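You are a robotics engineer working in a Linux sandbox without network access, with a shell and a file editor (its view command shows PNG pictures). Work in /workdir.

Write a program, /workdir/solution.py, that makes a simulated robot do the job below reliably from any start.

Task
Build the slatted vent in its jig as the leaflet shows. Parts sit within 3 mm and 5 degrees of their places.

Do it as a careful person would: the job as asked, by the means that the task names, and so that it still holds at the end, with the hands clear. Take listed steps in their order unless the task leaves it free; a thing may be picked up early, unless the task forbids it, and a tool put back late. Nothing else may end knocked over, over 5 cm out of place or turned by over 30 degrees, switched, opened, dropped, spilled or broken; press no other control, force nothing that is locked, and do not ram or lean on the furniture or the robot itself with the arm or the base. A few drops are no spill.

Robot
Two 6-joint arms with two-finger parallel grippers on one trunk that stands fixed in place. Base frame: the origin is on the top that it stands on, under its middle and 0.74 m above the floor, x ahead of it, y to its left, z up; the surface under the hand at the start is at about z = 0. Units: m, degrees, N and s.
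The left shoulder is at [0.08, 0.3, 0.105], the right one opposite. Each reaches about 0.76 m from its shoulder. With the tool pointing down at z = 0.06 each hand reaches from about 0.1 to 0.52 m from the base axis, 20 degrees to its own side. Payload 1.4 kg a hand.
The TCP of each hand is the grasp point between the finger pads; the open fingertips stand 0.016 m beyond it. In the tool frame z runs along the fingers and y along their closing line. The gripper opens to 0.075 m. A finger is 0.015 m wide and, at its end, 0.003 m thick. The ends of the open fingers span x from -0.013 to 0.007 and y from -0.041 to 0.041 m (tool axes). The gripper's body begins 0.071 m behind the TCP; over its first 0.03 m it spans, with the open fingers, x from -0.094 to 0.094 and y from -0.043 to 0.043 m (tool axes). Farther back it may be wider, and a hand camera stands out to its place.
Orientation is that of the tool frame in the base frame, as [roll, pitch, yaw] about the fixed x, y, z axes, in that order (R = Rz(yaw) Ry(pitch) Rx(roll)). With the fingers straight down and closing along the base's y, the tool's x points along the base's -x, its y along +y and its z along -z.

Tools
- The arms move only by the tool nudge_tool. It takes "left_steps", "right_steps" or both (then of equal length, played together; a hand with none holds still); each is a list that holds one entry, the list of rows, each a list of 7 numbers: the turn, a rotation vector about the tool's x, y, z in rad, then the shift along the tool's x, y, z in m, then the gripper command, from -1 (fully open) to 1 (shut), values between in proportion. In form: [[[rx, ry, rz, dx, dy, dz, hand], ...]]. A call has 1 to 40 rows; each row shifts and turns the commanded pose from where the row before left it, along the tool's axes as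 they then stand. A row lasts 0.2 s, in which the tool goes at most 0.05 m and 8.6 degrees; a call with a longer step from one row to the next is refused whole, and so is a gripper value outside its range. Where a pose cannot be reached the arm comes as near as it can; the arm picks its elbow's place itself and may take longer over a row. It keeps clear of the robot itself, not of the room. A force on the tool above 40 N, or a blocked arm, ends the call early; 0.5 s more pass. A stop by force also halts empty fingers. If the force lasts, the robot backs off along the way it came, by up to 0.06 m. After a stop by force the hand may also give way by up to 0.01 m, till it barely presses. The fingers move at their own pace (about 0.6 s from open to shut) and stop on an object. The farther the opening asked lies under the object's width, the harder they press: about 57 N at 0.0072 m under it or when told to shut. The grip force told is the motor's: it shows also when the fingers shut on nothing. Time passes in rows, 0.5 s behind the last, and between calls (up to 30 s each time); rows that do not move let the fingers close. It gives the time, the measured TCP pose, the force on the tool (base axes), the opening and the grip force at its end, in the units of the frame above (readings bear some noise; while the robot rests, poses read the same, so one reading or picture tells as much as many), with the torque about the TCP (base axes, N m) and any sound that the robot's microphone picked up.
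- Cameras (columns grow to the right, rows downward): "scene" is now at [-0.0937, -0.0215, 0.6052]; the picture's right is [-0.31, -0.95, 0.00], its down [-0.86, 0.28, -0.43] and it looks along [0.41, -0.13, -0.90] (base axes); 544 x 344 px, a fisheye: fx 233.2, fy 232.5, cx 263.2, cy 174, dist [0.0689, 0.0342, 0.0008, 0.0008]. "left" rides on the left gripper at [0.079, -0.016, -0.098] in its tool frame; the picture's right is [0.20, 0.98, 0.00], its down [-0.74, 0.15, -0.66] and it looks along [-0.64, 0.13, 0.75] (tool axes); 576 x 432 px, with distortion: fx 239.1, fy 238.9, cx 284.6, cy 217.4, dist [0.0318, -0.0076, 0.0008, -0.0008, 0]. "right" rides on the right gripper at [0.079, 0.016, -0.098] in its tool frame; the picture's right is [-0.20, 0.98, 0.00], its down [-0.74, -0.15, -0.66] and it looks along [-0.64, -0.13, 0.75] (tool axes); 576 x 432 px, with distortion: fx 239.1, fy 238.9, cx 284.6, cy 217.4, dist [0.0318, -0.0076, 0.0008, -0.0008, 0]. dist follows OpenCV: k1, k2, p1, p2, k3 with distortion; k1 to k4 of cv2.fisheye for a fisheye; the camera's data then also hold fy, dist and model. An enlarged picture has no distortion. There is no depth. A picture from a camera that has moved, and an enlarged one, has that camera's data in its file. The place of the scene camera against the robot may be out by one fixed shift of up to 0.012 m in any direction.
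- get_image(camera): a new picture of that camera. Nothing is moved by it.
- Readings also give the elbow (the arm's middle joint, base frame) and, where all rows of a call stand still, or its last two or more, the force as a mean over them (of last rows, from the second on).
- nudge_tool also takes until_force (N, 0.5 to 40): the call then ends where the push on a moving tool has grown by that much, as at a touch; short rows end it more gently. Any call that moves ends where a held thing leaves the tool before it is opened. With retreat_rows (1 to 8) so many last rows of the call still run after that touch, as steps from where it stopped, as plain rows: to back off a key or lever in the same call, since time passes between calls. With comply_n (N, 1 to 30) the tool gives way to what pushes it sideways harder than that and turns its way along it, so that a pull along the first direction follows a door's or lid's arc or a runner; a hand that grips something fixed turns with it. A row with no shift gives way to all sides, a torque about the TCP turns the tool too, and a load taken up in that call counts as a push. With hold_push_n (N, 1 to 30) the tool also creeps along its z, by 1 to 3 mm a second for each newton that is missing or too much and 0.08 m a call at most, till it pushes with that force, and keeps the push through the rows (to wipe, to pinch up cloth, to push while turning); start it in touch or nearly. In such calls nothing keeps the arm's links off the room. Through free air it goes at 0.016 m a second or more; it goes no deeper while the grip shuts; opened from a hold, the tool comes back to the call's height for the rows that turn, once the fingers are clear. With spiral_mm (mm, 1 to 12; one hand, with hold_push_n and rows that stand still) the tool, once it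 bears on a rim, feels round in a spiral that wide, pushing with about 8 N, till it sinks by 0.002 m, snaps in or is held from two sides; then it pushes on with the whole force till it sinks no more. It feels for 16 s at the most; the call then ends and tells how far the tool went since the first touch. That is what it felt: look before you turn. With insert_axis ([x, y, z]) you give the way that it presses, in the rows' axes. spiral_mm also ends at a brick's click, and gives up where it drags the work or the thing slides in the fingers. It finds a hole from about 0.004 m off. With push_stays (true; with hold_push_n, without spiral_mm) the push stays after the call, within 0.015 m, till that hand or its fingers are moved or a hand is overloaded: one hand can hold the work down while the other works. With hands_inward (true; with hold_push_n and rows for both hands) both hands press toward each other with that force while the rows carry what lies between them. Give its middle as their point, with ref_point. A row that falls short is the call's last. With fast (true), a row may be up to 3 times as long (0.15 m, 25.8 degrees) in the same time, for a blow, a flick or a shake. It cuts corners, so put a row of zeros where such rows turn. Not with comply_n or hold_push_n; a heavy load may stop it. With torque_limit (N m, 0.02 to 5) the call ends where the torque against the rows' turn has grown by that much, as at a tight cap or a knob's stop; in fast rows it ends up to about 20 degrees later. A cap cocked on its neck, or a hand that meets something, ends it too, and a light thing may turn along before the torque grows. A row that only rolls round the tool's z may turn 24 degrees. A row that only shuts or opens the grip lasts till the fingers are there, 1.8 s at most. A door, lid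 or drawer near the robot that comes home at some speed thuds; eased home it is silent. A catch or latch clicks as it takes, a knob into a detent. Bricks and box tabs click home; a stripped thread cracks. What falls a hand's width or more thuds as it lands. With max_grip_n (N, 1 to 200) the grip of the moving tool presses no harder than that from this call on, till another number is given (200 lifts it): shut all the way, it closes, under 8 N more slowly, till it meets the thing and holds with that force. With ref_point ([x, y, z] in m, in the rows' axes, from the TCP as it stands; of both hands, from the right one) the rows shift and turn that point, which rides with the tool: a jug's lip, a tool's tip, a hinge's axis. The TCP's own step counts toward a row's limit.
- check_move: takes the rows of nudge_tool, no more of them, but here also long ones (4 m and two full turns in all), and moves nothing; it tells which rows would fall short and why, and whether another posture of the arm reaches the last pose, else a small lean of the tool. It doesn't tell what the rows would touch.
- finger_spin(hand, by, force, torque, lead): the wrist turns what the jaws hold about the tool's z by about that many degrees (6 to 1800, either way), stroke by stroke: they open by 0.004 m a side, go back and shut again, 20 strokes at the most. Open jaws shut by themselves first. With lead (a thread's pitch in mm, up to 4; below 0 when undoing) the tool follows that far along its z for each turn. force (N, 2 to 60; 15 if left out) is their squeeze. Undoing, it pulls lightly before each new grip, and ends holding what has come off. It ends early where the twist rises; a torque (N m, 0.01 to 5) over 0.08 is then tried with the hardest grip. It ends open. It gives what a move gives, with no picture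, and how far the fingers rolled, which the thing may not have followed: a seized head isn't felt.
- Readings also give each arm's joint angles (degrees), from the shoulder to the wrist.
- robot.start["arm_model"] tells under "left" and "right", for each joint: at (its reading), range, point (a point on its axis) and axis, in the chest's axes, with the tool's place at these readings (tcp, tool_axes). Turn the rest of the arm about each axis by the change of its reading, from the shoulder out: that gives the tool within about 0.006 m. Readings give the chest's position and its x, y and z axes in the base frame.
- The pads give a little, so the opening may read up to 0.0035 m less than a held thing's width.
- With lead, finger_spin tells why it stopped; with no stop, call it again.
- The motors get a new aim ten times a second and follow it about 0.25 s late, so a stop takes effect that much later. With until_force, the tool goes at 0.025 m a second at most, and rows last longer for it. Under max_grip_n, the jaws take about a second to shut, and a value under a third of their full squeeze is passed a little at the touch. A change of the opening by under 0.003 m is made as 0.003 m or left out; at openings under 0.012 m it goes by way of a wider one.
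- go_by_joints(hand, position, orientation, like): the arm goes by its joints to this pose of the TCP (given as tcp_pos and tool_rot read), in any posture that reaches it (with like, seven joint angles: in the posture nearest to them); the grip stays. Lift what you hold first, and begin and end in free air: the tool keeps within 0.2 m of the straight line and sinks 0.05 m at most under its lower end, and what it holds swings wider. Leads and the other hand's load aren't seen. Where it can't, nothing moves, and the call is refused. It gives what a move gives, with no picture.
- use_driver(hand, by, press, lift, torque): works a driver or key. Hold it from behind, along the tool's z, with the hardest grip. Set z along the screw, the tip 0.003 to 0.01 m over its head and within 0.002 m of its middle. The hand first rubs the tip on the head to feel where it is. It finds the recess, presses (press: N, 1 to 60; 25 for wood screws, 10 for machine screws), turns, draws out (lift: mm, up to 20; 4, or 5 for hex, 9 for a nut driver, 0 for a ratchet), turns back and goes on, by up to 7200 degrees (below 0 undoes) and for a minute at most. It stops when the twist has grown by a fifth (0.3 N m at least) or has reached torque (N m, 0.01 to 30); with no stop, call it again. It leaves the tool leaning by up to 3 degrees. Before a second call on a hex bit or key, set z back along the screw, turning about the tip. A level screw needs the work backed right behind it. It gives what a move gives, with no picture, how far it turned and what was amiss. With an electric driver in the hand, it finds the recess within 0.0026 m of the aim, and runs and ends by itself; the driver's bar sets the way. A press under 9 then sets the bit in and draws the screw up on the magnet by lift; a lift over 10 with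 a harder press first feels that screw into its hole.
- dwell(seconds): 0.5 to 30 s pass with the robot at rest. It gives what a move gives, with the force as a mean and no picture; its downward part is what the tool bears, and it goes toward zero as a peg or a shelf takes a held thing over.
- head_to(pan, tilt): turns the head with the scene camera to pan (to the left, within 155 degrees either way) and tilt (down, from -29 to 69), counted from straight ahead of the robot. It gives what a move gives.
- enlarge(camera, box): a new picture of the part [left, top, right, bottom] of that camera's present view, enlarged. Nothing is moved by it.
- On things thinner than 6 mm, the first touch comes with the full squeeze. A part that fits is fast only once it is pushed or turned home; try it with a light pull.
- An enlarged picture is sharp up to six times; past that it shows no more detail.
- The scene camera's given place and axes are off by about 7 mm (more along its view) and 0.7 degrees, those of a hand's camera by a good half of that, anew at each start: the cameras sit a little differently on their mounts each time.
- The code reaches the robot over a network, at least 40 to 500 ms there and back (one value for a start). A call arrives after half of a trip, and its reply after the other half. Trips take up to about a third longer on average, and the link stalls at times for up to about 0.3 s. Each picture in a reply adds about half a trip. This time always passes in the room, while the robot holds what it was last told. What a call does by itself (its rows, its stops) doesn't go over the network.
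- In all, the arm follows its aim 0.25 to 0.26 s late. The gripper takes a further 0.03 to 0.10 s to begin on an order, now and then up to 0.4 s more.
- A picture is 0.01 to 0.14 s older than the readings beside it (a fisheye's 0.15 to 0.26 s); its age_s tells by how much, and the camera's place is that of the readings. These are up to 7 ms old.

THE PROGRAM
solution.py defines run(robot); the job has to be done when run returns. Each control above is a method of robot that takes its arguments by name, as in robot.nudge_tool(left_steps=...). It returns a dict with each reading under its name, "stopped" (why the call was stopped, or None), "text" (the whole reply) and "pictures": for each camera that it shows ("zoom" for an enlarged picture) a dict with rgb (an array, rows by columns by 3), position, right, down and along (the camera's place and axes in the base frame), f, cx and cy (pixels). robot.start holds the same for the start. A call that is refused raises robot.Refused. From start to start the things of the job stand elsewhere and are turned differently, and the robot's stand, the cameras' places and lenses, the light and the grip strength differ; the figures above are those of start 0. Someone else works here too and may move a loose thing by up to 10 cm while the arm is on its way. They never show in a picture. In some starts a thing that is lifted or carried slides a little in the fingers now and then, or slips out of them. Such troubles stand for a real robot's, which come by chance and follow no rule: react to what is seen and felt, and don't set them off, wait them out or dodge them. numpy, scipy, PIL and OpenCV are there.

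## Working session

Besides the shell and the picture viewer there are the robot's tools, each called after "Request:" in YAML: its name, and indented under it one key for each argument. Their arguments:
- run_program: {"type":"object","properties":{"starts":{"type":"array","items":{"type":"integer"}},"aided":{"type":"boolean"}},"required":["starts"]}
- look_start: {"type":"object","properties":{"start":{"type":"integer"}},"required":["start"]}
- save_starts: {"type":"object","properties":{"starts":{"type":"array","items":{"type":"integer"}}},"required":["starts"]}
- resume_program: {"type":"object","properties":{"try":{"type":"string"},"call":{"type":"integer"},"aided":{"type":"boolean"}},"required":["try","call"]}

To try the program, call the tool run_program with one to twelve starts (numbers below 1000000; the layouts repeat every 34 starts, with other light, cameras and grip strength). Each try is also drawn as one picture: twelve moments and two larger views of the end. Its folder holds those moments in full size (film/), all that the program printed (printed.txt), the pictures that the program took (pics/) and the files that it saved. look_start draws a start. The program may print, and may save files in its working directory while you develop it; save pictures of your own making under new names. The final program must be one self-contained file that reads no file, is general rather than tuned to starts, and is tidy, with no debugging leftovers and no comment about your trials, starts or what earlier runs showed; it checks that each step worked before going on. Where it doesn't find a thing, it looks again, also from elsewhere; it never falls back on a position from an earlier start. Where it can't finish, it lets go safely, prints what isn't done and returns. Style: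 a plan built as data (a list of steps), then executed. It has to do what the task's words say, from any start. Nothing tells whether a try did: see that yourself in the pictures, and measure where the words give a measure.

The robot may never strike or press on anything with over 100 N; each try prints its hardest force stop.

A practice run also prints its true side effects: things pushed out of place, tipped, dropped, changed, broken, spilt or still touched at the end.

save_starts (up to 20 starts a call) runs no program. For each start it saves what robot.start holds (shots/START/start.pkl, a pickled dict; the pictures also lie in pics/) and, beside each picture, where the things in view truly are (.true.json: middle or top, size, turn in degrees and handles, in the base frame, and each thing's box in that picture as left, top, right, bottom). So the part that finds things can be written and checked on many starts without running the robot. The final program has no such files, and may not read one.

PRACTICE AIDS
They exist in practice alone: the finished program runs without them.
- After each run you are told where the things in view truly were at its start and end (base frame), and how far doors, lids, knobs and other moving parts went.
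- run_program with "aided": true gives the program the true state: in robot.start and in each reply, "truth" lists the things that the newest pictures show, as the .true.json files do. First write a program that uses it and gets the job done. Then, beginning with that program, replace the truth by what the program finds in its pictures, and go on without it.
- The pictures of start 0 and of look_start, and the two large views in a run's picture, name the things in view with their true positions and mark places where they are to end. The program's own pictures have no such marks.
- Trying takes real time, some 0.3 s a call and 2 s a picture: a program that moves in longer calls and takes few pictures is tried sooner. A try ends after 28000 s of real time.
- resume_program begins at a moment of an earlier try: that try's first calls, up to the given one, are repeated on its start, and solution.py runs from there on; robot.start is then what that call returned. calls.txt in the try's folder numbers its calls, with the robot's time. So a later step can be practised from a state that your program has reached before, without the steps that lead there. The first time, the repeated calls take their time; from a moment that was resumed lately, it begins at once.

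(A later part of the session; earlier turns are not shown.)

View /workdir/pics/leaf.png

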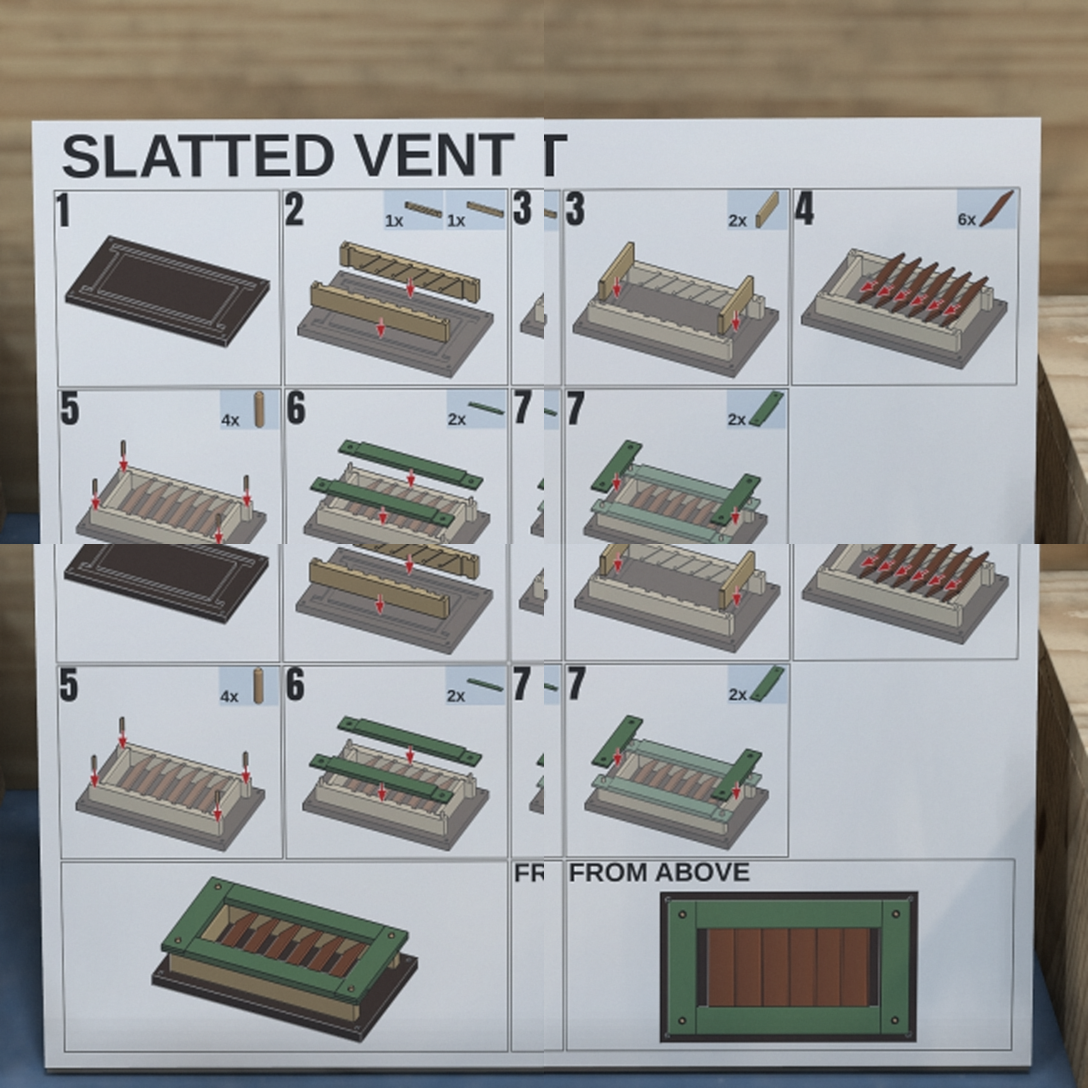

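View /workdir/pics/parts.png

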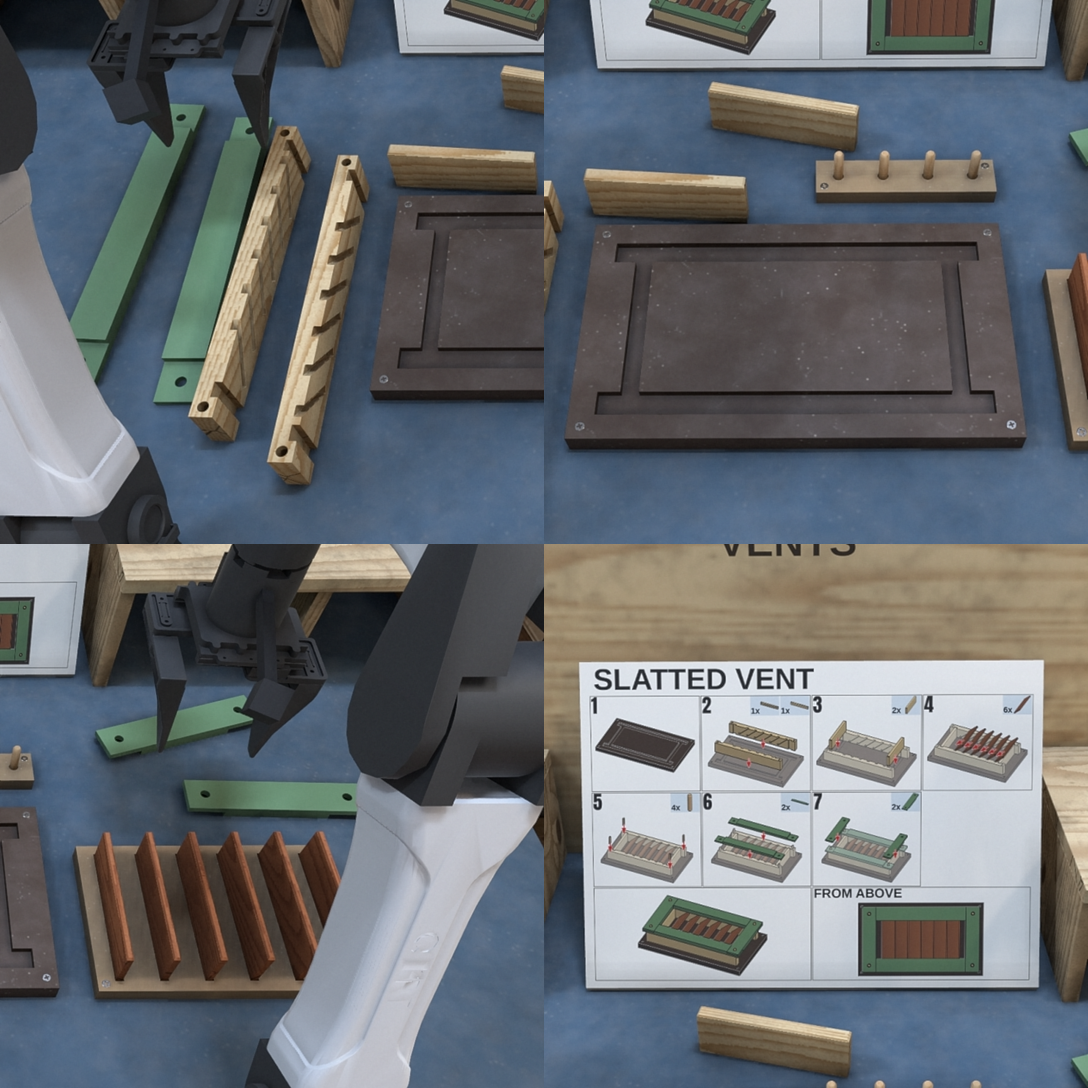

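```bash
cd /workdir; python3 -c "
import cv2,numpy as np,pickle,json
ims=[]
for s in range(20):
    d=pickle.load(open(f'shots/{s}/start.pkl','rb'))
    im=d['pictures']['scene']['rgb'][:,:,::-1]
    im=im[30:250,60:420].copy()
    cv2.putText(im,str(s),(5,20),0,0.7,(0,255,255),2)
    ims.append(im)
    th=[]
    for c in ['scene','left','right']:
        for t in json.load(open(f'shots/{s}/pics/000_{c}.true.json'))['things']:
            t.pop('box',None)
            if t not in th: th.append(t)
    print(s,d['head pan, tilt'],d['left_tcp_pos'],d['right_tcp_pos'],d['chest position'])
    for n in ['near jamb','far jamb','end board','long facing','short facing','cedar slat','dowel']:
        L=[t for t in th if t['name']==n]
        if n in('cedar slat',): L=[L[0],L[-1]]
        print('   ',n,L[0]['size'] if L else None,[(t['centre'],t['yaw']) for t in L])
    print('   other',set(t['name'] for t in th)-set(['near jamb','far jamb','end board','long facing','short facing','cedar slat','dowel']))
cv2.imwrite('pics/all.png',np.vstack([np.hstack(ims[i*4:i*4+4]) for i in range(5)]))
" 2>&1 | head -90
```

```text
0 [-18.0, 64.6] [0.3981, 0.294, 0.1147] [0.398, -0.2951, 0.1219] [0.0, 0.0002, 0.1051]
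    near jamb [0.29, 0.018, 0.046] [([0.288, 0.21, 0.023], 179.0)]
    far jamb [0.29, 0.018, 0.046] [([0.324, 0.273, 0.023], -2.0)]
    end board [0.012, 0.131, 0.046] [([0.436, 0.107, 0.023], -4.0), ([0.526, 0.012, 0.023], -13.0)]
    long facing [0.309, 0.036, 0.012] [([0.365, 0.322, 0.006], 0.0), ([0.383, 0.402, 0.006], -3.0)]
    short facing [0.036, 0.174, 0.012] [([0.428, -0.404, 0.006], -2.0), ([0.525, -0.328, 0.006], -163.0)]
    cedar slat [0.006, 0.131, 0.048] [([0.288, -0.217, 0.028], -90.0), ([0.288, -0.407, 0.028], -90.0)]
    dowel [0.008, 0.008, 0.038] [([0.465, -0.073, 0.022], -90.0), ([0.465, -0.111, 0.022], -90.0)]
   other set()
1 [0.8, 61.3] [0.3981, 0.2947, 0.113] [0.3986, -0.2947, 0.1216] [0.0001, -0.0001, 0.105]
    near jamb [0.29, 0.018, 0.046] [([0.328, 0.212, 0.023], -3.0)]
    far jamb [0.29, 0.018, 0.046] [([0.338, 0.264, 0.023], 0.0)]
    end board [0.012, 0.131, 0.046] [([0.444, 0.111, 0.023], 162.0), ([0.514, 0.005, 0.023], -177.0)]
    long facing [0.309, 0.036, 0.012] [([0.355, 0.315, 0.006], 177.0), ([0.245, 0.476, 0.006], 158.0)]
    short facing [0.036, 0.174, 0.012] [([0.418, -0.492, 0.006], 159.0), ([0.551, -0.35, 0.006], 162.0)]
    cedar slat [0.006, 0.131, 0.048] [([0.288, -0.217, 0.028], -90.0), ([0.288, -0.407, 0.028], -90.0)]
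    dowel [0.008, 0.008, 0.038] [([0.465, -0.035, 0.022], -90.0), ([0.465, -0.073, 0.022], -90.0)]
   other set()
2 [5.0, 53.1] [0.3972, 0.2951, 0.1145] [0.3979, -0.2951, 0.1218] [-0.0001, 0.0, 0.1049]
    near jamb [0.29, 0.018, 0.046] [([0.271, 0.1, 0.023], 6.0)]
    far jamb [0.29, 0.018, 0.046] [([0.365, 0.16, 0.023], 0.0)]
    end board [0.012, 0.131, 0.046] [([0.509, -0.248, 0.023], 166.0), ([0.473, -0.013, 0.023], 67.0)]
    long facing [0.309, 0.036, 0.012] [([0.356, 0.204, 0.006], 0.0), ([0.365, 0.364, 0.006], 36.0)]
    short facing [0.036, 0.174, 0.012] [([0.461, -0.426, 0.006], 13.0), ([0.341, -0.597, 0.006], -121.0)]
    cedar slat [0.006, 0.131, 0.048] [([0.288, -0.317, 0.028], -90.0), ([0.288, -0.507, 0.028], -90.0)]
    dowel [0.008, 0.008, 0.038] [([0.465, -0.135, 0.022], -90.0), ([0.465, -0.173, 0.022], -90.0)]
   other set()
3 [19.2, 57.4] [0.3972, 0.2946, 0.115] [0.3973, -0.2953, 0.1221] [0.0, 0.0001, 0.1049]
    near jamb [0.29, 0.018, 0.046] [([0.388, 0.215, 0.023], -4.0)]
    far jamb [0.29, 0.018, 0.046] [([0.408, 0.261, 0.023], 0.0)]
    end board [0.012, 0.131, 0.046] [([0.427, 0.108, 0.023], -9.0), ([0.499, 0.1, 0.023], -23.0)]
    long facing [0.309, 0.036, 0.012] [([0.315, 0.335, 0.006], 3.0), ([0.226, 0.43, 0.006], -180.0)]
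    short facing [0.036, 0.174, 0.012] [([0.429, -0.288, 0.006], -1.0), ([0.499, -0.32, 0.006], 9.0)]
    cedar slat [0.006, 0.131, 0.048] [([0.288, -0.217, 0.028], -90.0), ([0.288, -0.407, 0.028], -90.0)]
    dowel [0.008, 0.008, 0.038] [([0.465, -0.073, 0.022], -90.0), ([0.465, -0.111, 0.022], -90.0)]
   other set()
4 [-23.4, 56.8] [0.3984, 0.2943, 0.1181] [0.3971, -0.2953, 0.1248] [0.0001, -0.0, 0.1052]
    near jamb [0.29, 0.018, 0.046] [([0.379, 0.114, 0.023], -1.0)]
    far jamb [0.29, 0.018, 0.046] [([0.234, 0.168, 0.023], 176.0)]
    end board [0.012, 0.131, 0.046] [([0.523, -0.263, 0.023], -5.0), ([0.472, 0.019, 0.023], 54.0)]
    long facing [0.309, 0.036, 0.012] [([0.36, 0.228, 0.006], -2.0), ([0.395, 0.325, 0.006], -13.0)]
    short facing [0.036, 0.174, 0.012] [([0.41, -0.405, 0.006], 2.0), ([0.533, -0.467, 0.006], 168.0)]
    cedar slat [0.006, 0.131, 0.048] [([0.288, -0.317, 0.028], -90.0), ([0.288, -0.507, 0.028], -90.0)]
    dowel [0.008, 0.008, 0.038] [([0.465, -0.135, 0.022], -90.0), ([0.465, -0.173, 0.022], -90.0)]
   other set()
5 [-0.5, 65.2] [0.3984, 0.2949, 0.1158] [0.3983, -0.2941, 0.122] [0.0, -0.0, 0.105]
    near jamb [0.29, 0.018, 0.046] [([0.407, 0.198, 0.023], -1.0)]
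    far jamb [0.29, 0.018, 0.046] [([0.328, 0.262, 0.023], 3.0)]
    end board [0.012, 0.131, 0.046] [([0.443, 0.086, 0.023], -1.0), ([0.518, 0.094, 0.023], -8.0)]
    long facing [0.309, 0.036, 0.012] [([0.356, 0.339, 0.006], 3.0), ([0.25, 0.44, 0.006], 168.0)]
    short facing [0.036, 0.174, 0.012] [([0.412, -0.282, 0.006], 3.0), ([0.493, -0.349, 0.006], -7.0)]
    cedar slat [0.006, 0.131, 0.048] [([0.288, -0.217, 0.028], -90.0), ([0.288, -0.407, 0.028], -90.0)]
    dowel [0.008, 0.008, 0.038] [([0.465, -0.035, 0.022], -90.0), ([0.465, -0.073, 0.022], -90.0)]
   other set()
6 [13.3, 42.3] [0.3972, 0.2942, 0.1142] [0.3982, -0.2958, 0.1222] [-0.0, -0.0, 0.105]
    near jamb [0.29, 0.018, 0.046] [([0.34, 0.142, 0.023], -177.0)]
    far jamb [0.29, 0.018, 0.046] [([0.355, 0.199, 0.023], 4.0)]
    end board [0.012, 0.131, 0.046] [([0.516, 0.024, 0.023], 143.0), ([0.429, -0.173, 0.023], -177.0)]
    long facing [0.309, 0.036, 0.012] [([0.371, 0.271, 0.006], 177.0), ([0.379, 0.394, 0.006], -5.0)]
    short facing [0.036, 0.174, 0.012] [([0.416, -0.365, 0.006], -1.0), ([0.497, -0.398, 0.006], 11.0)]
    cedar slat [0.006, 0.131, 0.048] [([0.288, -0.267, 0.028], -90.0), ([0.288, -0.457, 0.028], -90.0)]
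    dowel [0.008, 0.008, 0.038] [([0.465, -0.085, 0.022], -90.0), ([0.465, -0.123, 0.022], -90.0)]
   other set()
7 [-8.0, 68.8] [0.3979, 0.2941, 0.1203] [0.3979, -0.2941, 0.1225] [-0.0001, 0.0001, 0.1051]
    near jamb [0.29, 0.018, 0.046] [([0.392, 0.195, 0.023], -5.0)]
    far jamb [0.29, 0.018, 0.046] [([0.307, 0.258, 0.023], 3.0)]
    end board [0.012, 0.131, 0.046] [([0.451, 0.087, 0.023], 1.0), ([0.517, 0.026, 0.023], -171.0)]
    long facing [0.309, 0.036, 0.012] [([0.357, 0.317, 0.006], -4.0), ([0.395, 0.493, 0.006], -18.0)]
    short facing [0.036, 0.174, 0.012] [([0.504, -0.287, 0.006], -160.0)]
    cedar slat [0.006, 0.131, 0.048] [([0.288, -0.217, 0.028], -90.0), ([0.288, -0.407, 0.028], -90.0)]
    dowel [0.008, 0.008, 0.038] [([0.465, -0.035, 0.022], -90.0), ([0.465, -0.073, 0.022], -90.0), ([0.465, -0.111, 0.022], -90.0)]
   other set()
8 [16.6, 68.8] [0.3982, 0.2945, 0.1144] [0.3982, -0.295, 0.1218] [0.0001, 0.0001, 0.1049]
    near jamb [0.29, 0.018, 0.046] [([0.297, 0.205, 0.023], -3.0)]
    far jamb [0.29, 0.018, 0.046] [([0.368, 0.257, 0.023], -3.0)]
    end board [0.012, 0.131, 0.046] [([0.449, 0.094, 0.023], 9.0), ([0.496, 0.148, 0.023], 5.0)]
    long facing [0.309, 0.036, 0.012] [([0.441, 0.326, 0.006], 2.0), ([0.29, 0.472, 0.006], 13.0)]
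    short facing [0.036, 0.174, 0.012] [([0.41, -0.514, 0.006], 67.0), ([0.532, -0.27, 0.006], -9.0)]
    cedar slat [0.006, 0.131, 0.048] [([0.288, -0.217, 0.028], -90.0), ([0.288, -0.407, 0.028], -90.0)]
    dowel [0.008, 0.008, 0.038] [([0.465, -0.073, 0.022], -90.0), ([0.465, -0.111, 0.022], -90.0)]
   other set()
9 [5.1, 67.7] [0.3979, 0.2939, 0.1138] [0.398, -0.2948, 0.1216] [-0.0002, 0.0001, 0.1052]
    near jamb [0.29, 0.018, 0.046] [([0.344, 0.207, 0.023], -1.0)]
    far jamb [0.29, 0.018, 0.046] [([0.391, 0.249, 0.023], 2.0)]
    end board [0.012, 0.131, 0.046] [([0.443, 0.096, 0.023], 8.0), ([0.539, 0.038, 0.023], 6.0)]
    long facing [0.309, 0.036, 0.012] [([0.39, 0.32, 0.006], 5.0), ([0.282, 0.402, 0.006], -7.0)]
    short facing [0.036, 0.174, 0.012] [([0.458, -0.34, 0.006], -168.0), ([0.511, -0.141, 0.006], 174.0)]
    cedar slat [0.006, 0.131, 0.048] [([0.288, -0.217, 0.028], -90.0), ([0.288, -0.407, 0.028], -90.0)]
    dowel [0.008, 0.008, 0.038] [([0.465, -0.073, 0.022], -90.0), ([0.465, -0.111, 0.022], -90.0)]
   other set()
```

View /workdir/pics/all.png

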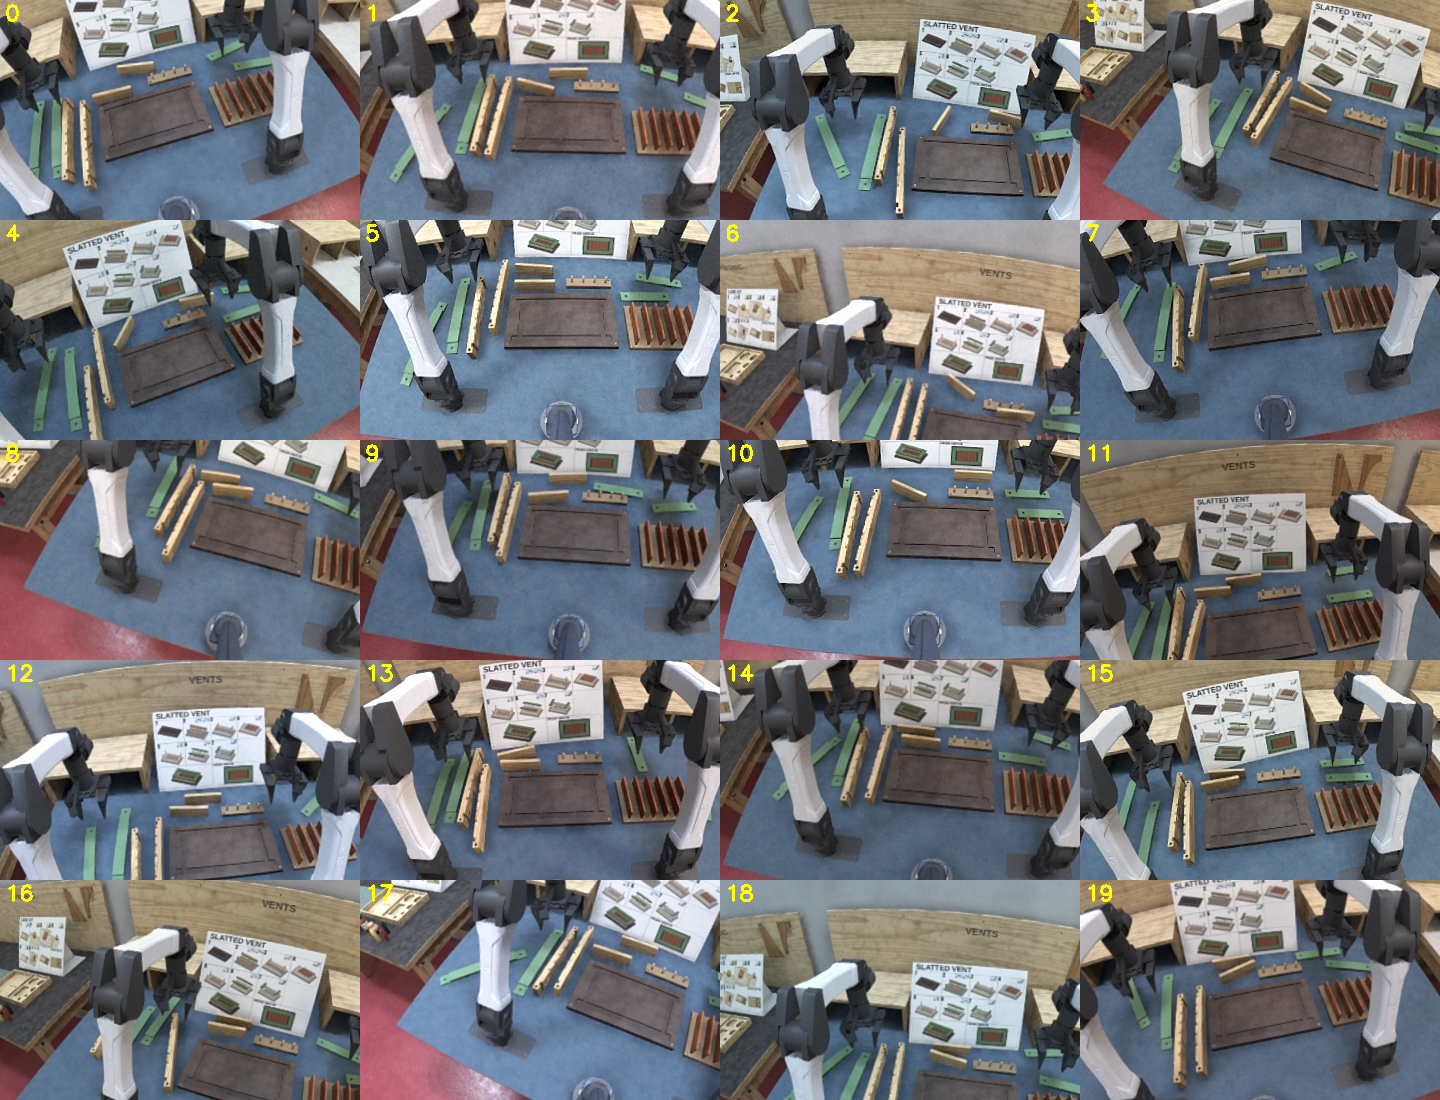

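```bash
cd /workdir; python3 -c "
import cv2,numpy as np,pickle,json
for s in range(10,20):
    th=[]
    for c in ['scene','left','right']:
        for t in json.load(open(f'shots/{s}/pics/000_{c}.true.json'))['things']:
            t.pop('box',None)
            if t not in th: th.append(t)
    print(s,end=' ')
    for n in ['near jamb','far jamb','end board','long facing','short facing','cedar slat']:
        L=[t for t in th if t['name']==n]
        if n in('cedar slat',): L=[L[0]]
        print(n[0]+n.split()[1][0],*['%.0f,%.0f,%.0f'%(t['centre'][0]*1e3,t['centre'][1]*1e3,t['yaw']) for t in L],end=' | ')
    print(set((t['name'],tuple(t['size']),t['tilt']) for t in th if t['name']=='near jamb' or t['tilt']))
"; ls pics
```

```text
10 nj 295,173,-4 | fj 287,229,0 | eb 448,64,-30 540,-153,2 | lf 391,285,4 302,415,166 | sf 404,-384,-175 491,-350,6 | cs 288,-267,-90 | {('near jamb', (0.29, 0.018, 0.046), 0)}
11 nj 312,204,-10 | fj 381,263,0 | eb 539,28,-179 500,142,-4 | lf 376,321,-3 359,415,-10 | sf 407,-340,-1 540,-382,3 | cs 288,-217,-90 | {('near jamb', (0.29, 0.018, 0.046), 0)}
12 nj 284,94,1 | fj 245,160,5 | eb 465,-4,-4 521,-57,-1 | lf 365,223,1 288,319,10 | sf 300,-646,-140 470,-481,36 | cs 288,-317,-90 | {('near jamb', (0.29, 0.018, 0.046), 0)}
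13 nj 281,217,2 | fj 359,265,-2 | eb 435,110,-1 484,127,15 | lf 386,320,-2 345,386,-1 | sf 289,-508,-110 491,-303,-87 | cs 288,-217,-90 | {('near jamb', (0.29, 0.018, 0.046), 0)}
14 nj 345,197,-1 | fj 329,273,1 | eb 443,77,176 493,100,-4 | lf 407,330,1 320,458,151 | sf 426,-276,-1 537,-403,-12 | cs 288,-217,-90 | {('near jamb', (0.29, 0.018, 0.046), 0)}
15 nj 320,216,3 | fj 365,260,0 | eb 447,111,4 487,88,-7 | lf 273,365,-3 424,476,178 | sf 416,-341,-5 492,-340,-2 | cs 288,-217,-90 | {('near jamb', (0.29, 0.018, 0.046), 0)}
16 nj 326,278,19 | fj 355,533,-173 | eb 465,135,4 512,121,1 | lf 479,380,178 351,445,2 | sf 410,-378,-172 511,-272,-14 | cs 288,-167,-90 | {('near jamb', (0.29, 0.018, 0.046), 0)}
17 nj 386,208,0 | fj 361,261,-2 | eb 451,106,2 538,32,1 | lf 352,320,0 249,489,135 | sf 451,-335,8 564,-362,-179 | cs 288,-217,-90 | {('near jamb', (0.29, 0.018, 0.046), 0)}
18 nj 348,177,7 | fj 329,245,4 | eb 462,25,-13 514,16,-178 | lf 326,453,-24 300,318,1 | sf 417,-387,-11 565,-350,8 | cs 288,-267,-90 | {('near jamb', (0.29, 0.018, 0.046), 0)}
19 nj 288,138,-3 | fj 269,202,-3 | eb 534,19,179 480,1,19 | lf 403,258,1 487,393,-156 | sf 440,-394,-17 522,-302,180 | cs 288,-267,-90 | {('near jamb', (0.29, 0.018, 0.046), 0)}
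all.png
leaf.png
parts.png
```

```bash
cd /workdir; cat > solution.py <<'E'
import numpy as np, cv2, pickle, time, os, sys
from scipy.spatial.transform import Rotation as Ro
def pr(r,h,tag,t0):
    print(tag,'clk',r['clock'],r[h+'_tcp_pos'],r[h+'_tool_rot'],'F',r[h+'_force'],'w',r[h+'_width'],r[h+'_joint angles'],list(r['pictures']),r['stopped'],'%.2f'%(time.time()-t0))
def run(robot):
    print(os.getcwd(), os.cpu_count(), sys.version)
    print([a for a in dir(robot) if not a.startswith('_')])
    h='left'
    def go(rows,tag,**k):
        t0=time.time()
        r=robot.nudge_tool(left_steps=[rows],**k); pr(r,h,tag,t0); return r
    r=go([[0,0,0,0,0,0,-1]],'zero')
    print(r['text'])
    for i in range(3): go([[0,0,0,0,0,0,-1]],'zero')
    go([[0,0,0,0,0,-0.02,-1]],'up20')
    for i in range(2): go([[0,0,0,0,0,0,-1]],'zero')
    for i in range(6): go([[0,0,0,0,0.001,0,-1]],'y+1')
    for i in range(6): go([[0,0,0,0,-0.001,0,-1]],'y-1')
    for i in range(6): go([[0,0,0,0,0,0.001,-1]],'z+1')
    for i in range(6): go([[0,0,0,0,0,-0.001,-1]],'z-1')
    t0=time.time(); r=robot.dwell(seconds=0.5); pr(r,h,'dwell',t0)
    t0=time.time(); r=robot.get_image(camera='left'); print(time.time()-t0, r.keys())
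    t0=time.time(); r=robot.enlarge(camera='left',box=[200,100,350,250]); print(time.time()-t0, r.keys(), r['pictures']['zoom']['rgb'].shape, {a:b for a,b in r['pictures']['zoom'].items() if a!='rgb'})
    t0=time.time(); r=robot.check_move(left_steps=[[[0,0,0,-0.3,0,0,-1]]]); print(time.time()-t0, r['text'], r.keys())
    t0=time.time(); r=robot.go_by_joints(hand='left',position=[0.3,0.05,0.15],orientation=[180,0,90]); pr(r,h,'gbj',t0); print(r['text'])
    go([[0,0,0,0,0,0,-1]],'zero')
    t0=time.time(); r=robot.go_by_joints(hand='left',position=[0.3,0.051,0.15],orientation=[180,0,90]); pr(r,h,'gbj',t0)
    t0=time.time(); r=robot.go_by_joints(hand='left',position=[0.3,0.052,0.15],orientation=[180,0,90]); pr(r,h,'gbj',t0)
    t0=time.time(); a=np.random.rand(600,600); 
    for i in range(10): a@a
    print('cpu',time.time()-t0)
E
```

```text
(no output)
```

Request:
run_program:
  starts: [0]
  aided: true

```text
start 0: the program ran to its end; ended at 34 s after 39 calls; force stops 0; side effects: none; picture: runs/004_start0/film.png
truly, at the start (base frame, m): near jamb middle [0.288, 0.21, 0.023], turned 179.0 degrees; end board middle [0.436, 0.107, 0.023], turned -4.0 degrees; long facing middle [0.365, 0.322, 0.006], turned 0.0 degrees; short facing middle [0.428, -0.404, 0.006], turned -2.0 degrees; far jamb middle [0.324, 0.273, 0.023], turned -2.0 degrees; end board middle [0.526, 0.012, 0.023], turned -13.0 degrees; long facing middle [0.383, 0.402, 0.006], turned -3.0 degrees; short facing middle [0.525, -0.328, 0.006], turned -163.0 degrees; cedar slat middle [0.288, -0.217, 0.028], turned -90.0 degrees; cedar slat middle [0.288, -0.255, 0.028], turned -90.0 degrees; cedar slat middle [0.288, -0.293, 0.028], turned -90.0 degrees; cedar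 slat middle [0.288, -0.331, 0.028], turned -90.0 degrees; cedar slat middle [0.288, -0.369, 0.028], turned -90.0 degrees; cedar slat middle [0.288, -0.407, 0.028], turned -90.0 degrees; dowel middle [0.465, -0.073, 0.022], turned -90.0 degrees; dowel middle [0.465, -0.111, 0.022], turned -90.0 degrees
truly, at the end (base frame, m): near jamb middle [0.288, 0.21, 0.023], turned 179.0 degrees; end board middle [0.436, 0.107, 0.023], turned -4.0 degrees; long facing middle [0.365, 0.322, 0.006], turned 0.0 degrees; short facing middle [0.428, -0.404, 0.006], turned -2.0 degrees; far jamb middle [0.324, 0.273, 0.023], turned -2.0 degrees; end board middle [0.526, 0.012, 0.023], turned -13.0 degrees; long facing middle [0.383, 0.402, 0.006], turned -3.0 degrees; short facing middle [0.525, -0.328, 0.006], turned -163.0 degrees; cedar slat middle [0.288, -0.217, 0.028], turned -90.0 degrees; cedar slat middle [0.288, -0.255, 0.028], turned -90.0 degrees; cedar slat middle [0.288, -0.293, 0.028], turned -90.0 degrees; cedar slat middle [0.288, -0.331, 0.028], turned -90.0 degrees; cedar slat middle [0.288, -0.369, 0.028], turned -90.0 degrees; cedar slat middle [0.288, -0.407, 0.028], turned -90.0 degrees; dowel middle [0.465, -0.073, 0.022], turned -90.0 degrees; dowel middle [0.465, -0.111, 0.022], turned -90.0 degrees
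[0.4, 25.3, 0.0, 71.8, 83.3, 89.2, 0.3] [] None 0.24
z-1 clk 26.6 [0.3974, 0.2949, 0.1334] [-179.2, -0.4, 180.0] F [-3.0, -0.3, -2.3] w 0.0749 [0.4, 25.3, 0.0, 71.8, 83.4, 89.2, 0.4] [] None 0.22
z-1 clk 27.5 [0.3975, 0.2949, 0.1334] [-179.2, -0.4, 180.0] F [-3.9, 0.9, -2.1] w 0.0749 [0.4, 25.3, 0.0, 71.7, 83.4, 89.2, 0.4] [] None 0.50
dwell clk 28.7 [0.3975, 0.2949, 0.1335] [-179.2, -0.4, 180.0] F [-3.6, 0.9, -1.8] w 0.0749 [0.4, 25.3, 0.0, 71.7, 83.4, 89.2, 0.4] [] None 0.28
0.45177555084228516 dict_keys(['stopped', 'text', 'taken', 'truth', 'pictures'])
0.40137743949890137 dict_keys(['stopped', 'text', '2.91 times; it has an f, cx and cy of its own', 'truth', 'pictures']) (435, 576, 3) {'position': array([0.3204, 0.2811, 0.2332]), 'right': array([-0.2023,  0.9793, -0.0107]), 'down': array([0.743 , 0.1606, 0.6496]), 'along': array([ 0.6378,  0.1235, -0.7602]), 'f': 696.6, 'cx': 315.4, 'cy': 340.1, 'age_s': 0.104}
0.1249232292175293 left hand would fall short: row 1 (row 1: joint 4 at its end (1 is at the shoulder); short by 0.27 m and 0.0 degrees; no clear posture reaches the last pose from here) dict_keys(['stopped', 'text', 'left hand would fall short', 'truth', 'pictures'])
gbj clk 30.9 [0.296, 0.0466, 0.1471] [-179.7, 0.7, 91.8] F [-2.6, 1.8, -1.9] w 0.0749 [51.1, 24.8, 0.0, 69.2, 85.7, 89.4, -37.1] [] None 0.44
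clock: 30.9
left_tcp_pos: [0.296, 0.0466, 0.1471]
left_tool_rot: [-179.7, 0.7, 91.8]
left_force: [-2.6, 1.8, -1.9]
left_moment: [-0.05, 0.0, 0.06]
left_width: 0.0749
left_gripper_force: 0.1
left_joint angles: [51.1, 24.8, 0.0, 69.2, 85.7, 89.4, -37.1]
left_elbow: [0.1421, 0.1979, 0.3448]
right_tcp_pos: [0.3981, -0.295, 0.1219]
right_tool_rot: [179.3, -1.2, -179.1]
right_force: [0.9, 0.5, -0.6]
right_moment: [0.01, 0.0, -0.03]
right_width: 0.0749
right_gripper_force: 0.1
right_joint angles: [0.6, 25.9, 0.0, 73.5, 81.7, 89.3, -0.3]
right_elbow: [0.1951, -0.2992, 0.342]
chest position: [0.0, 0.0002, 0.1051]
chest axes: [[1.0, 0.0, 0.0], [0.0, 1.0, 0.0], [0.0, 0.0, 1.0]]
head pan, tilt: [-18.0, 64.6]
zero clk 31.8 [0.2964, 0.0483, 0.1473] [-179.6, 0.2, 90.3] F [-3.0, 1.7, -3.3] w 0.0749 [51.1, 24.8, 0.0, 69.1, 86.2, 89.6, -38.6] [] None 0.22
gbj clk 32.7 [0.2966, 0.0483, 0.1474] [-179.6, 0.2, 90.2] F [-2.2, 1.0, -2.8] w 0.0749 [51.1, 24.8, 0.0, 69.1, 86.2, 89.6, -38.7] [] None 0.44
gbj clk 33.6 [0.2967, 0.0483, 0.1474] [-179.6, 0.2, 90.1] F [-1.2, 1.2, -2.0] w 0.0749 [51.1, 24.8, 0.0, 69.1, 86.2, 89.6, -38.7] [] None 0.22
cpu 0.06103825569152832
```

```bash
cd /workdir; d=$(ls -d runs/* | tail -1); cat $d/printed.txt; ls $d/pics | wc -l
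```

```text
/workdir/runs/004_start0 2 3.13.15 (main, Aug  5 2026, 12:25:43) [GCC 15.3.0]
['Refused', 'start']
zero clk 0.8 [0.3982, 0.2938, 0.1147] [-179.2, -0.5, -179.9] F [-0.2, -0.5, 0.1] w 0.0749 [0.6, 25.2, 0.0, 76.2, 79.2, 89.2, 0.7] [] None 0.23
clock: 0.8
left_tcp_pos: [0.3982, 0.2938, 0.1147]
left_tool_rot: [-179.2, -0.5, -179.9]
left_force: [-0.2, -0.5, 0.1]
left_mean force: [-0.1, -0.04, 0.0]
left_moment: [0.0, -0.01, 0.01]
left_width: 0.0749
left_gripper_force: 0.1
left_joint angles: [0.6, 25.2, 0.0, 76.2, 79.2, 89.2, 0.7]
left_elbow: [0.192, 0.299, 0.3439]
right_tcp_pos: [0.3981, -0.2948, 0.1219]
right_tool_rot: [179.3, -1.2, -179.1]
right_force: [-0.3, 0.2, 0.3]
right_mean force: [0.04, 0.08, 0.01]
right_moment: [-0.01, -0.03, -0.01]
right_width: 0.0749
right_gripper_force: 0.0
right_joint angles: [0.6, 25.9, 0.0, 73.6, 81.7, 89.3, -0.3]
right_elbow: [0.1951, -0.2992, 0.342]
left joints allow a turn about the tool's z of: [120.0, -120.0]
chest position: [0.0, 0.0002, 0.1051]
chest axes: [[1.0, 0.0, 0.0], [0.0, 1.0, 0.0], [0.0, 0.0, 1.0]]
head pan, tilt: [-18.0, 64.6]
zero clk 1.7 [0.3982, 0.2938, 0.1147] [-179.2, -0.5, -179.9] F [-0.1, -0.1, -0.6] w 0.0749 [0.6, 25.2, 0.0, 76.2, 79.2, 89.2, 0.7] [] None 0.23
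zero clk 2.6 [0.3982, 0.2938, 0.1147] [-179.2, -0.5, -179.9] F [0.3, 0.9, 0.2] w 0.0749 [0.6, 25.2, 0.0, 76.2, 79.2, 89.2, 0.7] [] None 0.21
zero clk 3.5 [0.3982, 0.2938, 0.1147] [-179.2, -0.5, -179.9] F [0.0, -0.1, -0.9] w 0.0749 [0.6, 25.2, 0.0, 76.2, 79.2, 89.2, 0.7] [] None 0.22
up20 clk 4.4 [0.4004, 0.2934, 0.1319] [-179.2, 0.3, -179.9] F [-3.5, 0.2, -1.6] w 0.0749 [0.6, 25.2, 0.0, 72.0, 82.4, 89.2, 0.7] [] None 0.22
zero clk 5.3 [0.3969, 0.2932, 0.1327] [-179.2, -0.5, -179.9] F [-4.2, 0.1, -2.7] w 0.0749 [0.7, 25.2, 0.0, 72.0, 83.3, 89.2, 0.7] [] None 0.21
zero clk 6.2 [0.397, 0.2931, 0.1328] [-179.2, -0.5, -179.9] F [-4.0, 0.6, -2.4] w 0.0749 [0.7, 25.2, 0.0, 72.0, 83.3, 89.2, 0.7] [] None 0.43
y+1 clk 7.0 [0.3967, 0.294, 0.1329] [-179.2, -0.5, -179.8] F [-4.5, 0.3, -2.8] w 0.0749 [0.5, 25.2, 0.0, 71.9, 83.4, 89.2, 0.7] [] None 0.22
y+1 clk 7.9 [0.3967, 0.2943, 0.133] [-179.2, -0.5, -179.8] F [-4.2, -0.3, -2.1] w 0.0749 [0.5, 25.2, 0.0, 71.9, 83.4, 89.2, 0.7] [] None 0.22
y+1 clk 8.9 [0.3968, 0.2945, 0.133] [-179.2, -0.5, -179.8] F [-3.2, -0.6, -1.4] w 0.0749 [0.5, 25.2, 0.0, 71.9, 83.4, 89.2, 0.7] [] None 0.26
y+1 clk 9.8 [0.3969, 0.2956, 0.1331] [-179.2, -0.5, -179.8] F [-4.0, -1.4, -2.3] w 0.0749 [0.3, 25.2, 0.0, 71.9, 83.4, 89.2, 0.6] [] None 0.22
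y+1 clk 10.7 [0.397, 0.2964, 0.1331] [-179.2, -0.5, -179.8] F [-3.5, -0.5, -2.7] w 0.0749 [0.2, 25.2, 0.0, 71.9, 83.4, 89.2, 0.4] [] None 0.21
y+1 clk 11.6 [0.397, 0.2972, 0.1334] [-179.2, -0.5, -179.8] F [-4.6, -1.6, -2.8] w 0.0749 [0.1, 25.2, 0.0, 71.9, 83.4, 89.2, 0.3] [] None 0.40
y-1 clk 12.4 [0.3971, 0.2972, 0.1335] [-179.2, -0.5, -179.8] F [-2.8, -0.8, -2.1] w 0.0749 [0.1, 25.2, 0.0, 71.9, 83.4, 89.2, 0.3] [] None 0.22
y-1 clk 13.3 [0.3971, 0.2969, 0.1335] [-179.2, -0.5, -179.8] F [-4.5, -0.1, -2.2] w 0.0749 [0.1, 25.2, 0.0, 71.8, 83.4, 89.2, 0.3] [] None 0.21
y-1 clk 14.2 [0.3973, 0.2966, 0.1334] [-179.2, -0.5, -179.9] F [-3.2, -0.5, -2.3] w 0.0749 [0.2, 25.2, 0.0, 71.8, 83.4, 89.2, 0.3] [] None 0.20
y-1 clk 15.1 [0.3973, 0.2963, 0.1335] [-179.2, -0.4, -179.9] F [-4.1, -1.0, -2.6] w 0.0749 [0.2, 25.2, 0.0, 71.8, 83.4, 89.2, 0.3] [] None 0.22
y-1 clk 16.0 [0.3972, 0.2956, 0.1336] [-179.2, -0.4, -180.0] F [-2.9, 0.3, -1.9] w 0.0749 [0.3, 25.2, 0.0, 71.8, 83.4, 89.2, 0.3] [] None 0.20
y-1 clk 16.9 [0.3972, 0.2954, 0.1337] [-179.2, -0.4, -180.0] F [-3.4, 0.5, -2.0] w 0.0749 [0.4, 25.2, 0.0, 71.8, 83.4, 89.2, 0.3] [] None 0.41
z+1 clk 17.8 [0.3974, 0.2953, 0.1336] [-179.2, -0.4, -180.0] F [-2.1, 0.5, -1.6] w 0.0749 [0.4, 25.2, 0.0, 71.8, 83.4, 89.2, 0.3] [] None 0.22
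z+1 clk 18.6 [0.3974, 0.2953, 0.1337] [-179.2, -0.4, -180.0] F [-2.4, 0.7, -1.8] w 0.0749 [0.4, 25.2, 0.0, 71.8, 83.4, 89.2, 0.3] [] None 0.22
z+1 clk 19.5 [0.3976, 0.2953, 0.1336] [-179.2, -0.3, -180.0] F [-2.7, 0.4, -0.6] w 0.0749 [0.4, 25.2, 0.0, 71.8, 83.3, 89.2, 0.3] [] None 0.20
z+1 clk 20.4 [0.3977, 0.2952, 0.1335] [-179.2, -0.3, -180.0] F [-0.7, 0.5, 1.5] w 0.0749 [0.4, 25.3, 0.0, 71.8, 83.3, 89.2, 0.4] [] None 0.23
z+1 clk 21.3 [0.3979, 0.295, 0.1333] [-179.2, -0.3, -180.0] F [0.0, 0.0, 0.4] w 0.0749 [0.4, 25.3, 0.0, 71.8, 83.2, 89.2, 0.4] [] None 0.23
z+1 clk 22.2 [0.398, 0.2953, 0.1332] [-179.2, -0.3, -180.0] F [-0.3, 0.4, 1.3] w 0.0749 [0.4, 25.3, 0.0, 71.8, 83.2, 89.2, 0.3] [] None 0.49
z-1 clk 23.1 [0.3979, 0.295, 0.1332] [-179.2, -0.3, -180.0] F [0.4, 0.2, 0.8] w 0.0749 [0.4, 25.3, 0.0, 71.8, 83.2, 89.2, 0.4] [] None 0.28
z-1 clk 24.0 [0.3978, 0.295, 0.1332] [-179.2, -0.3, -180.0] F [-1.1, 0.0, 0.5] w 0.0749 [0.4, 25.3, 0.0, 71.8, 83.3, 89.2, 0.4] [] None 0.21
z-1 clk 24.9 [0.3977, 0.2952, 0.1332] [-179.2, -0.4, 180.0] F [-2.1, 0.2, -0.3] w 0.0749 [0.4, 25.3, 0.0, 71.8, 83.3, 89.2, 0.3] [] None 0.31
z-1 clk 25.8 [0.3977, 0.2952, 0.1332] [-179.2, -0.4, 180.0] F [-1.5, 0.1, -1.3] w 0.0749 [0.4, 25.3, 0.0, 71.8, 83.3, 89.2, 0.3] [] None 0.24
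z-1 clk 26.6 [0.3974, 0.2949, 0.1334] [-179.2, -0.4, 180.0] F [-3.0, -0.3, -2.3] w 0.0749 [0.4, 25.3, 0.0, 71.8, 83.4, 89.2, 0.4] [] None 0.22
z-1 clk 27.5 [0.3975, 0.2949, 0.1334] [-179.2, -0.4, 180.0] F [-3.9, 0.9, -2.1] w 0.0749 [0.4, 25.3, 0.0, 71.7, 83.4, 89.2, 0.4] [] None 0.50
dwell clk 28.7 [0.3975, 0.2949, 0.1335] [-179.2, -0.4, 180.0] F [-3.6, 0.9, -1.8] w 0.0749 [0.4, 25.3, 0.0, 71.7, 83.4, 89.2, 0.4] [] None 0.28
0.45177555084228516 dict_keys(['stopped', 'text', 'taken', 'truth', 'pictures'])
0.40137743949890137 dict_keys(['stopped', 'text', '2.91 times; it has an f, cx and cy of its own', 'truth', 'pictures']) (435, 576, 3) {'position': array([0.3204, 0.2811, 0.2332]), 'right': array([-0.2023,  0.9793, -0.0107]), 'down': array([0.743 , 0.1606, 0.6496]), 'along': array([ 0.6378,  0.1235, -0.7602]), 'f': 696.6, 'cx': 315.4, 'cy': 340.1, 'age_s': 0.104}
0.1249232292175293 left hand would fall short: row 1 (row 1: joint 4 at its end (1 is at the shoulder); short by 0.27 m and 0.0 degrees; no clear posture reaches the last pose from here) dict_keys(['stopped', 'text', 'left hand would fall short', 'truth', 'pictures'])
gbj clk 30.9 [0.296, 0.0466, 0.1471] [-179.7, 0.7, 91.8] F [-2.6, 1.8, -1.9] w 0.0749 [51.1, 24.8, 0.0, 69.2, 85.7, 89.4, -37.1] [] None 0.44
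clock: 30.9
left_tcp_pos: [0.296, 0.0466, 0.1471]
left_tool_rot: [-179.7, 0.7, 91.8]
left_force: [-2.6, 1.8, -1.9]
left_moment: [-0.05, 0.0, 0.06]
left_width: 0.0749
left_gripper_force: 0.1
left_joint angles: [51.1, 24.8, 0.0, 69.2, 85.7, 89.4, -37.1]
left_elbow: [0.1421, 0.1979, 0.3448]
right_tcp_pos: [0.3981, -0.295, 0.1219]
right_tool_rot: [179.3, -1.2, -179.1]
right_force: [0.9, 0.5, -0.6]
right_moment: [0.01, 0.0, -0.03]
right_width: 0.0749
right_gripper_force: 0.1
right_joint angles: [0.6, 25.9, 0.0, 73.5, 81.7, 89.3, -0.3]
right_elbow: [0.1951, -0.2992, 0.342]
chest position: [0.0, 0.0002, 0.1051]
chest axes: [[1.0, 0.0, 0.0], [0.0, 1.0, 0.0], [0.0, 0.0, 1.0]]
head pan, tilt: [-18.0, 64.6]
zero clk 31.8 [0.2964, 0.0483, 0.1473] [-179.6, 0.2, 90.3] F [-3.0, 1.7, -3.3] w 0.0749 [51.1, 24.8, 0.0, 69.1, 86.2, 89.6, -38.6] [] None 0.22
gbj clk 32.7 [0.2966, 0.0483, 0.1474] [-179.6, 0.2, 90.2] F [-2.2, 1.0, -2.8] w 0.0749 [51.1, 24.8, 0.0, 69.1, 86.2, 89.6, -38.7] [] None 0.44
gbj clk 33.6 [0.2967, 0.0483, 0.1474] [-179.6, 0.2, 90.1] F [-1.2, 1.2, -2.0] w 0.0749 [51.1, 24.8, 0.0, 69.1, 86.2, 89.6, -38.7] [] None 0.22
cpu 0.06103825569152832
10
```

```bash
mkdir -p /workdir/src; cd /workdir; cat > src/kin0.py <<'E'
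import numpy as np, pickle
from scipy.spatial.transform import Rotation as Ro
d=pickle.load(open('/workdir/shots/0/start.pkl','rb'))
for s in range(3):
    d=pickle.load(open(f'/workdir/shots/{s}/start.pkl','rb'))
    for h in ['left','right']:
        m=d['arm_model'][h]
        P=np.array(m['point']); A=np.array(m['axis']); at=np.radians(m['at'])
        T=np.eye(4); T[:3,:3]=np.array(m['tool_axes']).T; T[:3,3]=m['tcp']
        # to zero config
        pts=[];axs=[]
        M=np.eye(4)
        for i in range(7):
            pts.append(M[:3,:3]@P[i]+M[:3,3]); axs.append(M[:3,:3]@A[i])
            if i==2: continue
            a=A[i]/np.linalg.norm(A[i])
            R=Ro.from_rotvec(-a*(at[i]-(np.pi/2 if i==5 else 0))).as_matrix()
            X=np.eye(4); X[:3,:3]=R; X[:3,3]=P[i]-R@P[i]
            M=M@X
        np.set_printoptions(precision=4,suppress=True)
        print(h,np.hstack([pts,axs]),(M@T),sep='\n')
E
python3 src/kin0.py | head -50
```

```text
left
[[ 0.06    0.3    -0.0409  0.      0.     -1.    ]
 [ 0.08    0.3     0.      0.0001  1.      0.    ]
 [ 0.08    0.3     0.      0.      0.      0.    ]
 [ 0.08    0.3     0.264   0.0001  1.     -0.    ]
 [ 0.02    0.3     0.509   0.0001  1.     -0.    ]
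 [-0.0194  0.3     0.583  -1.      0.0001  0.    ]
 [ 0.02    0.3     0.6183 -0.0001 -0.     -1.    ]]
[[ 1.      0.0001  0.0001  0.0641]
 [-0.0001  1.      0.      0.3   ]
 [-0.0001  0.      1.      0.7493]
 [ 0.      0.      0.      1.    ]]
right
[[ 0.06   -0.3    -0.0409  0.      0.      1.    ]
 [ 0.08   -0.3     0.      0.      1.      0.    ]
 [ 0.08   -0.3     0.      0.      0.      0.    ]
 [ 0.08   -0.3     0.264   0.      1.     -0.    ]
 [ 0.02   -0.2999  0.509   0.      1.     -0.    ]
 [-0.0195 -0.3     0.5829  1.     -0.      0.0001]
 [ 0.02   -0.3     0.6183 -0.0001 -0.      1.    ]]
[[ 1.     -0.     -0.0001  0.0641]
 [-0.      1.     -0.     -0.3   ]
 [ 0.0001  0.0001  1.      0.7493]
 [ 0.      0.      0.      1.    ]]
left
[[ 0.06    0.3    -0.0409  0.      0.     -1.    ]
 [ 0.08    0.3     0.     -0.      1.      0.    ]
 [ 0.08    0.3     0.      0.      0.      0.    ]
 [ 0.0799  0.3     0.264  -0.      1.     -0.    ]
 [ 0.0199  0.3     0.509  -0.      1.      0.    ]
 [-0.0196  0.3     0.5831 -1.     -0.     -0.0003]
 [ 0.0198  0.3     0.6183  0.0003 -0.0001 -1.    ]]
[[ 1.      0.     -0.0003  0.0639]
 [-0.      1.      0.0001  0.3   ]
 [ 0.0002 -0.0001  1.      0.7493]
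 [ 0.      0.      0.      1.    ]]
right
[[ 0.06   -0.3    -0.0409  0.      0.      1.    ]
 [ 0.08   -0.3    -0.     -0.0001  1.      0.    ]
 [ 0.08   -0.3    -0.      0.      0.      0.    ]
 [ 0.08   -0.3     0.264  -0.0001  1.     -0.    ]
 [ 0.0199 -0.3     0.5091 -0.0001  1.      0.    ]
 [-0.0196 -0.3     0.5831  1.      0.0001 -0.0001]
 [ 0.0199 -0.3     0.6184  0.0001  0.      1.    ]]
[[ 1.     -0.0001  0.0001  0.064 ]
 [ 0.0001  1.      0.     -0.3001]
 [-0.0001  0.      1.      0.7493]
 [ 0.      0.      0.      1.    ]]
left
[[ 0.06    0.3    -0.0409  0.      0.     -1.    ]
```

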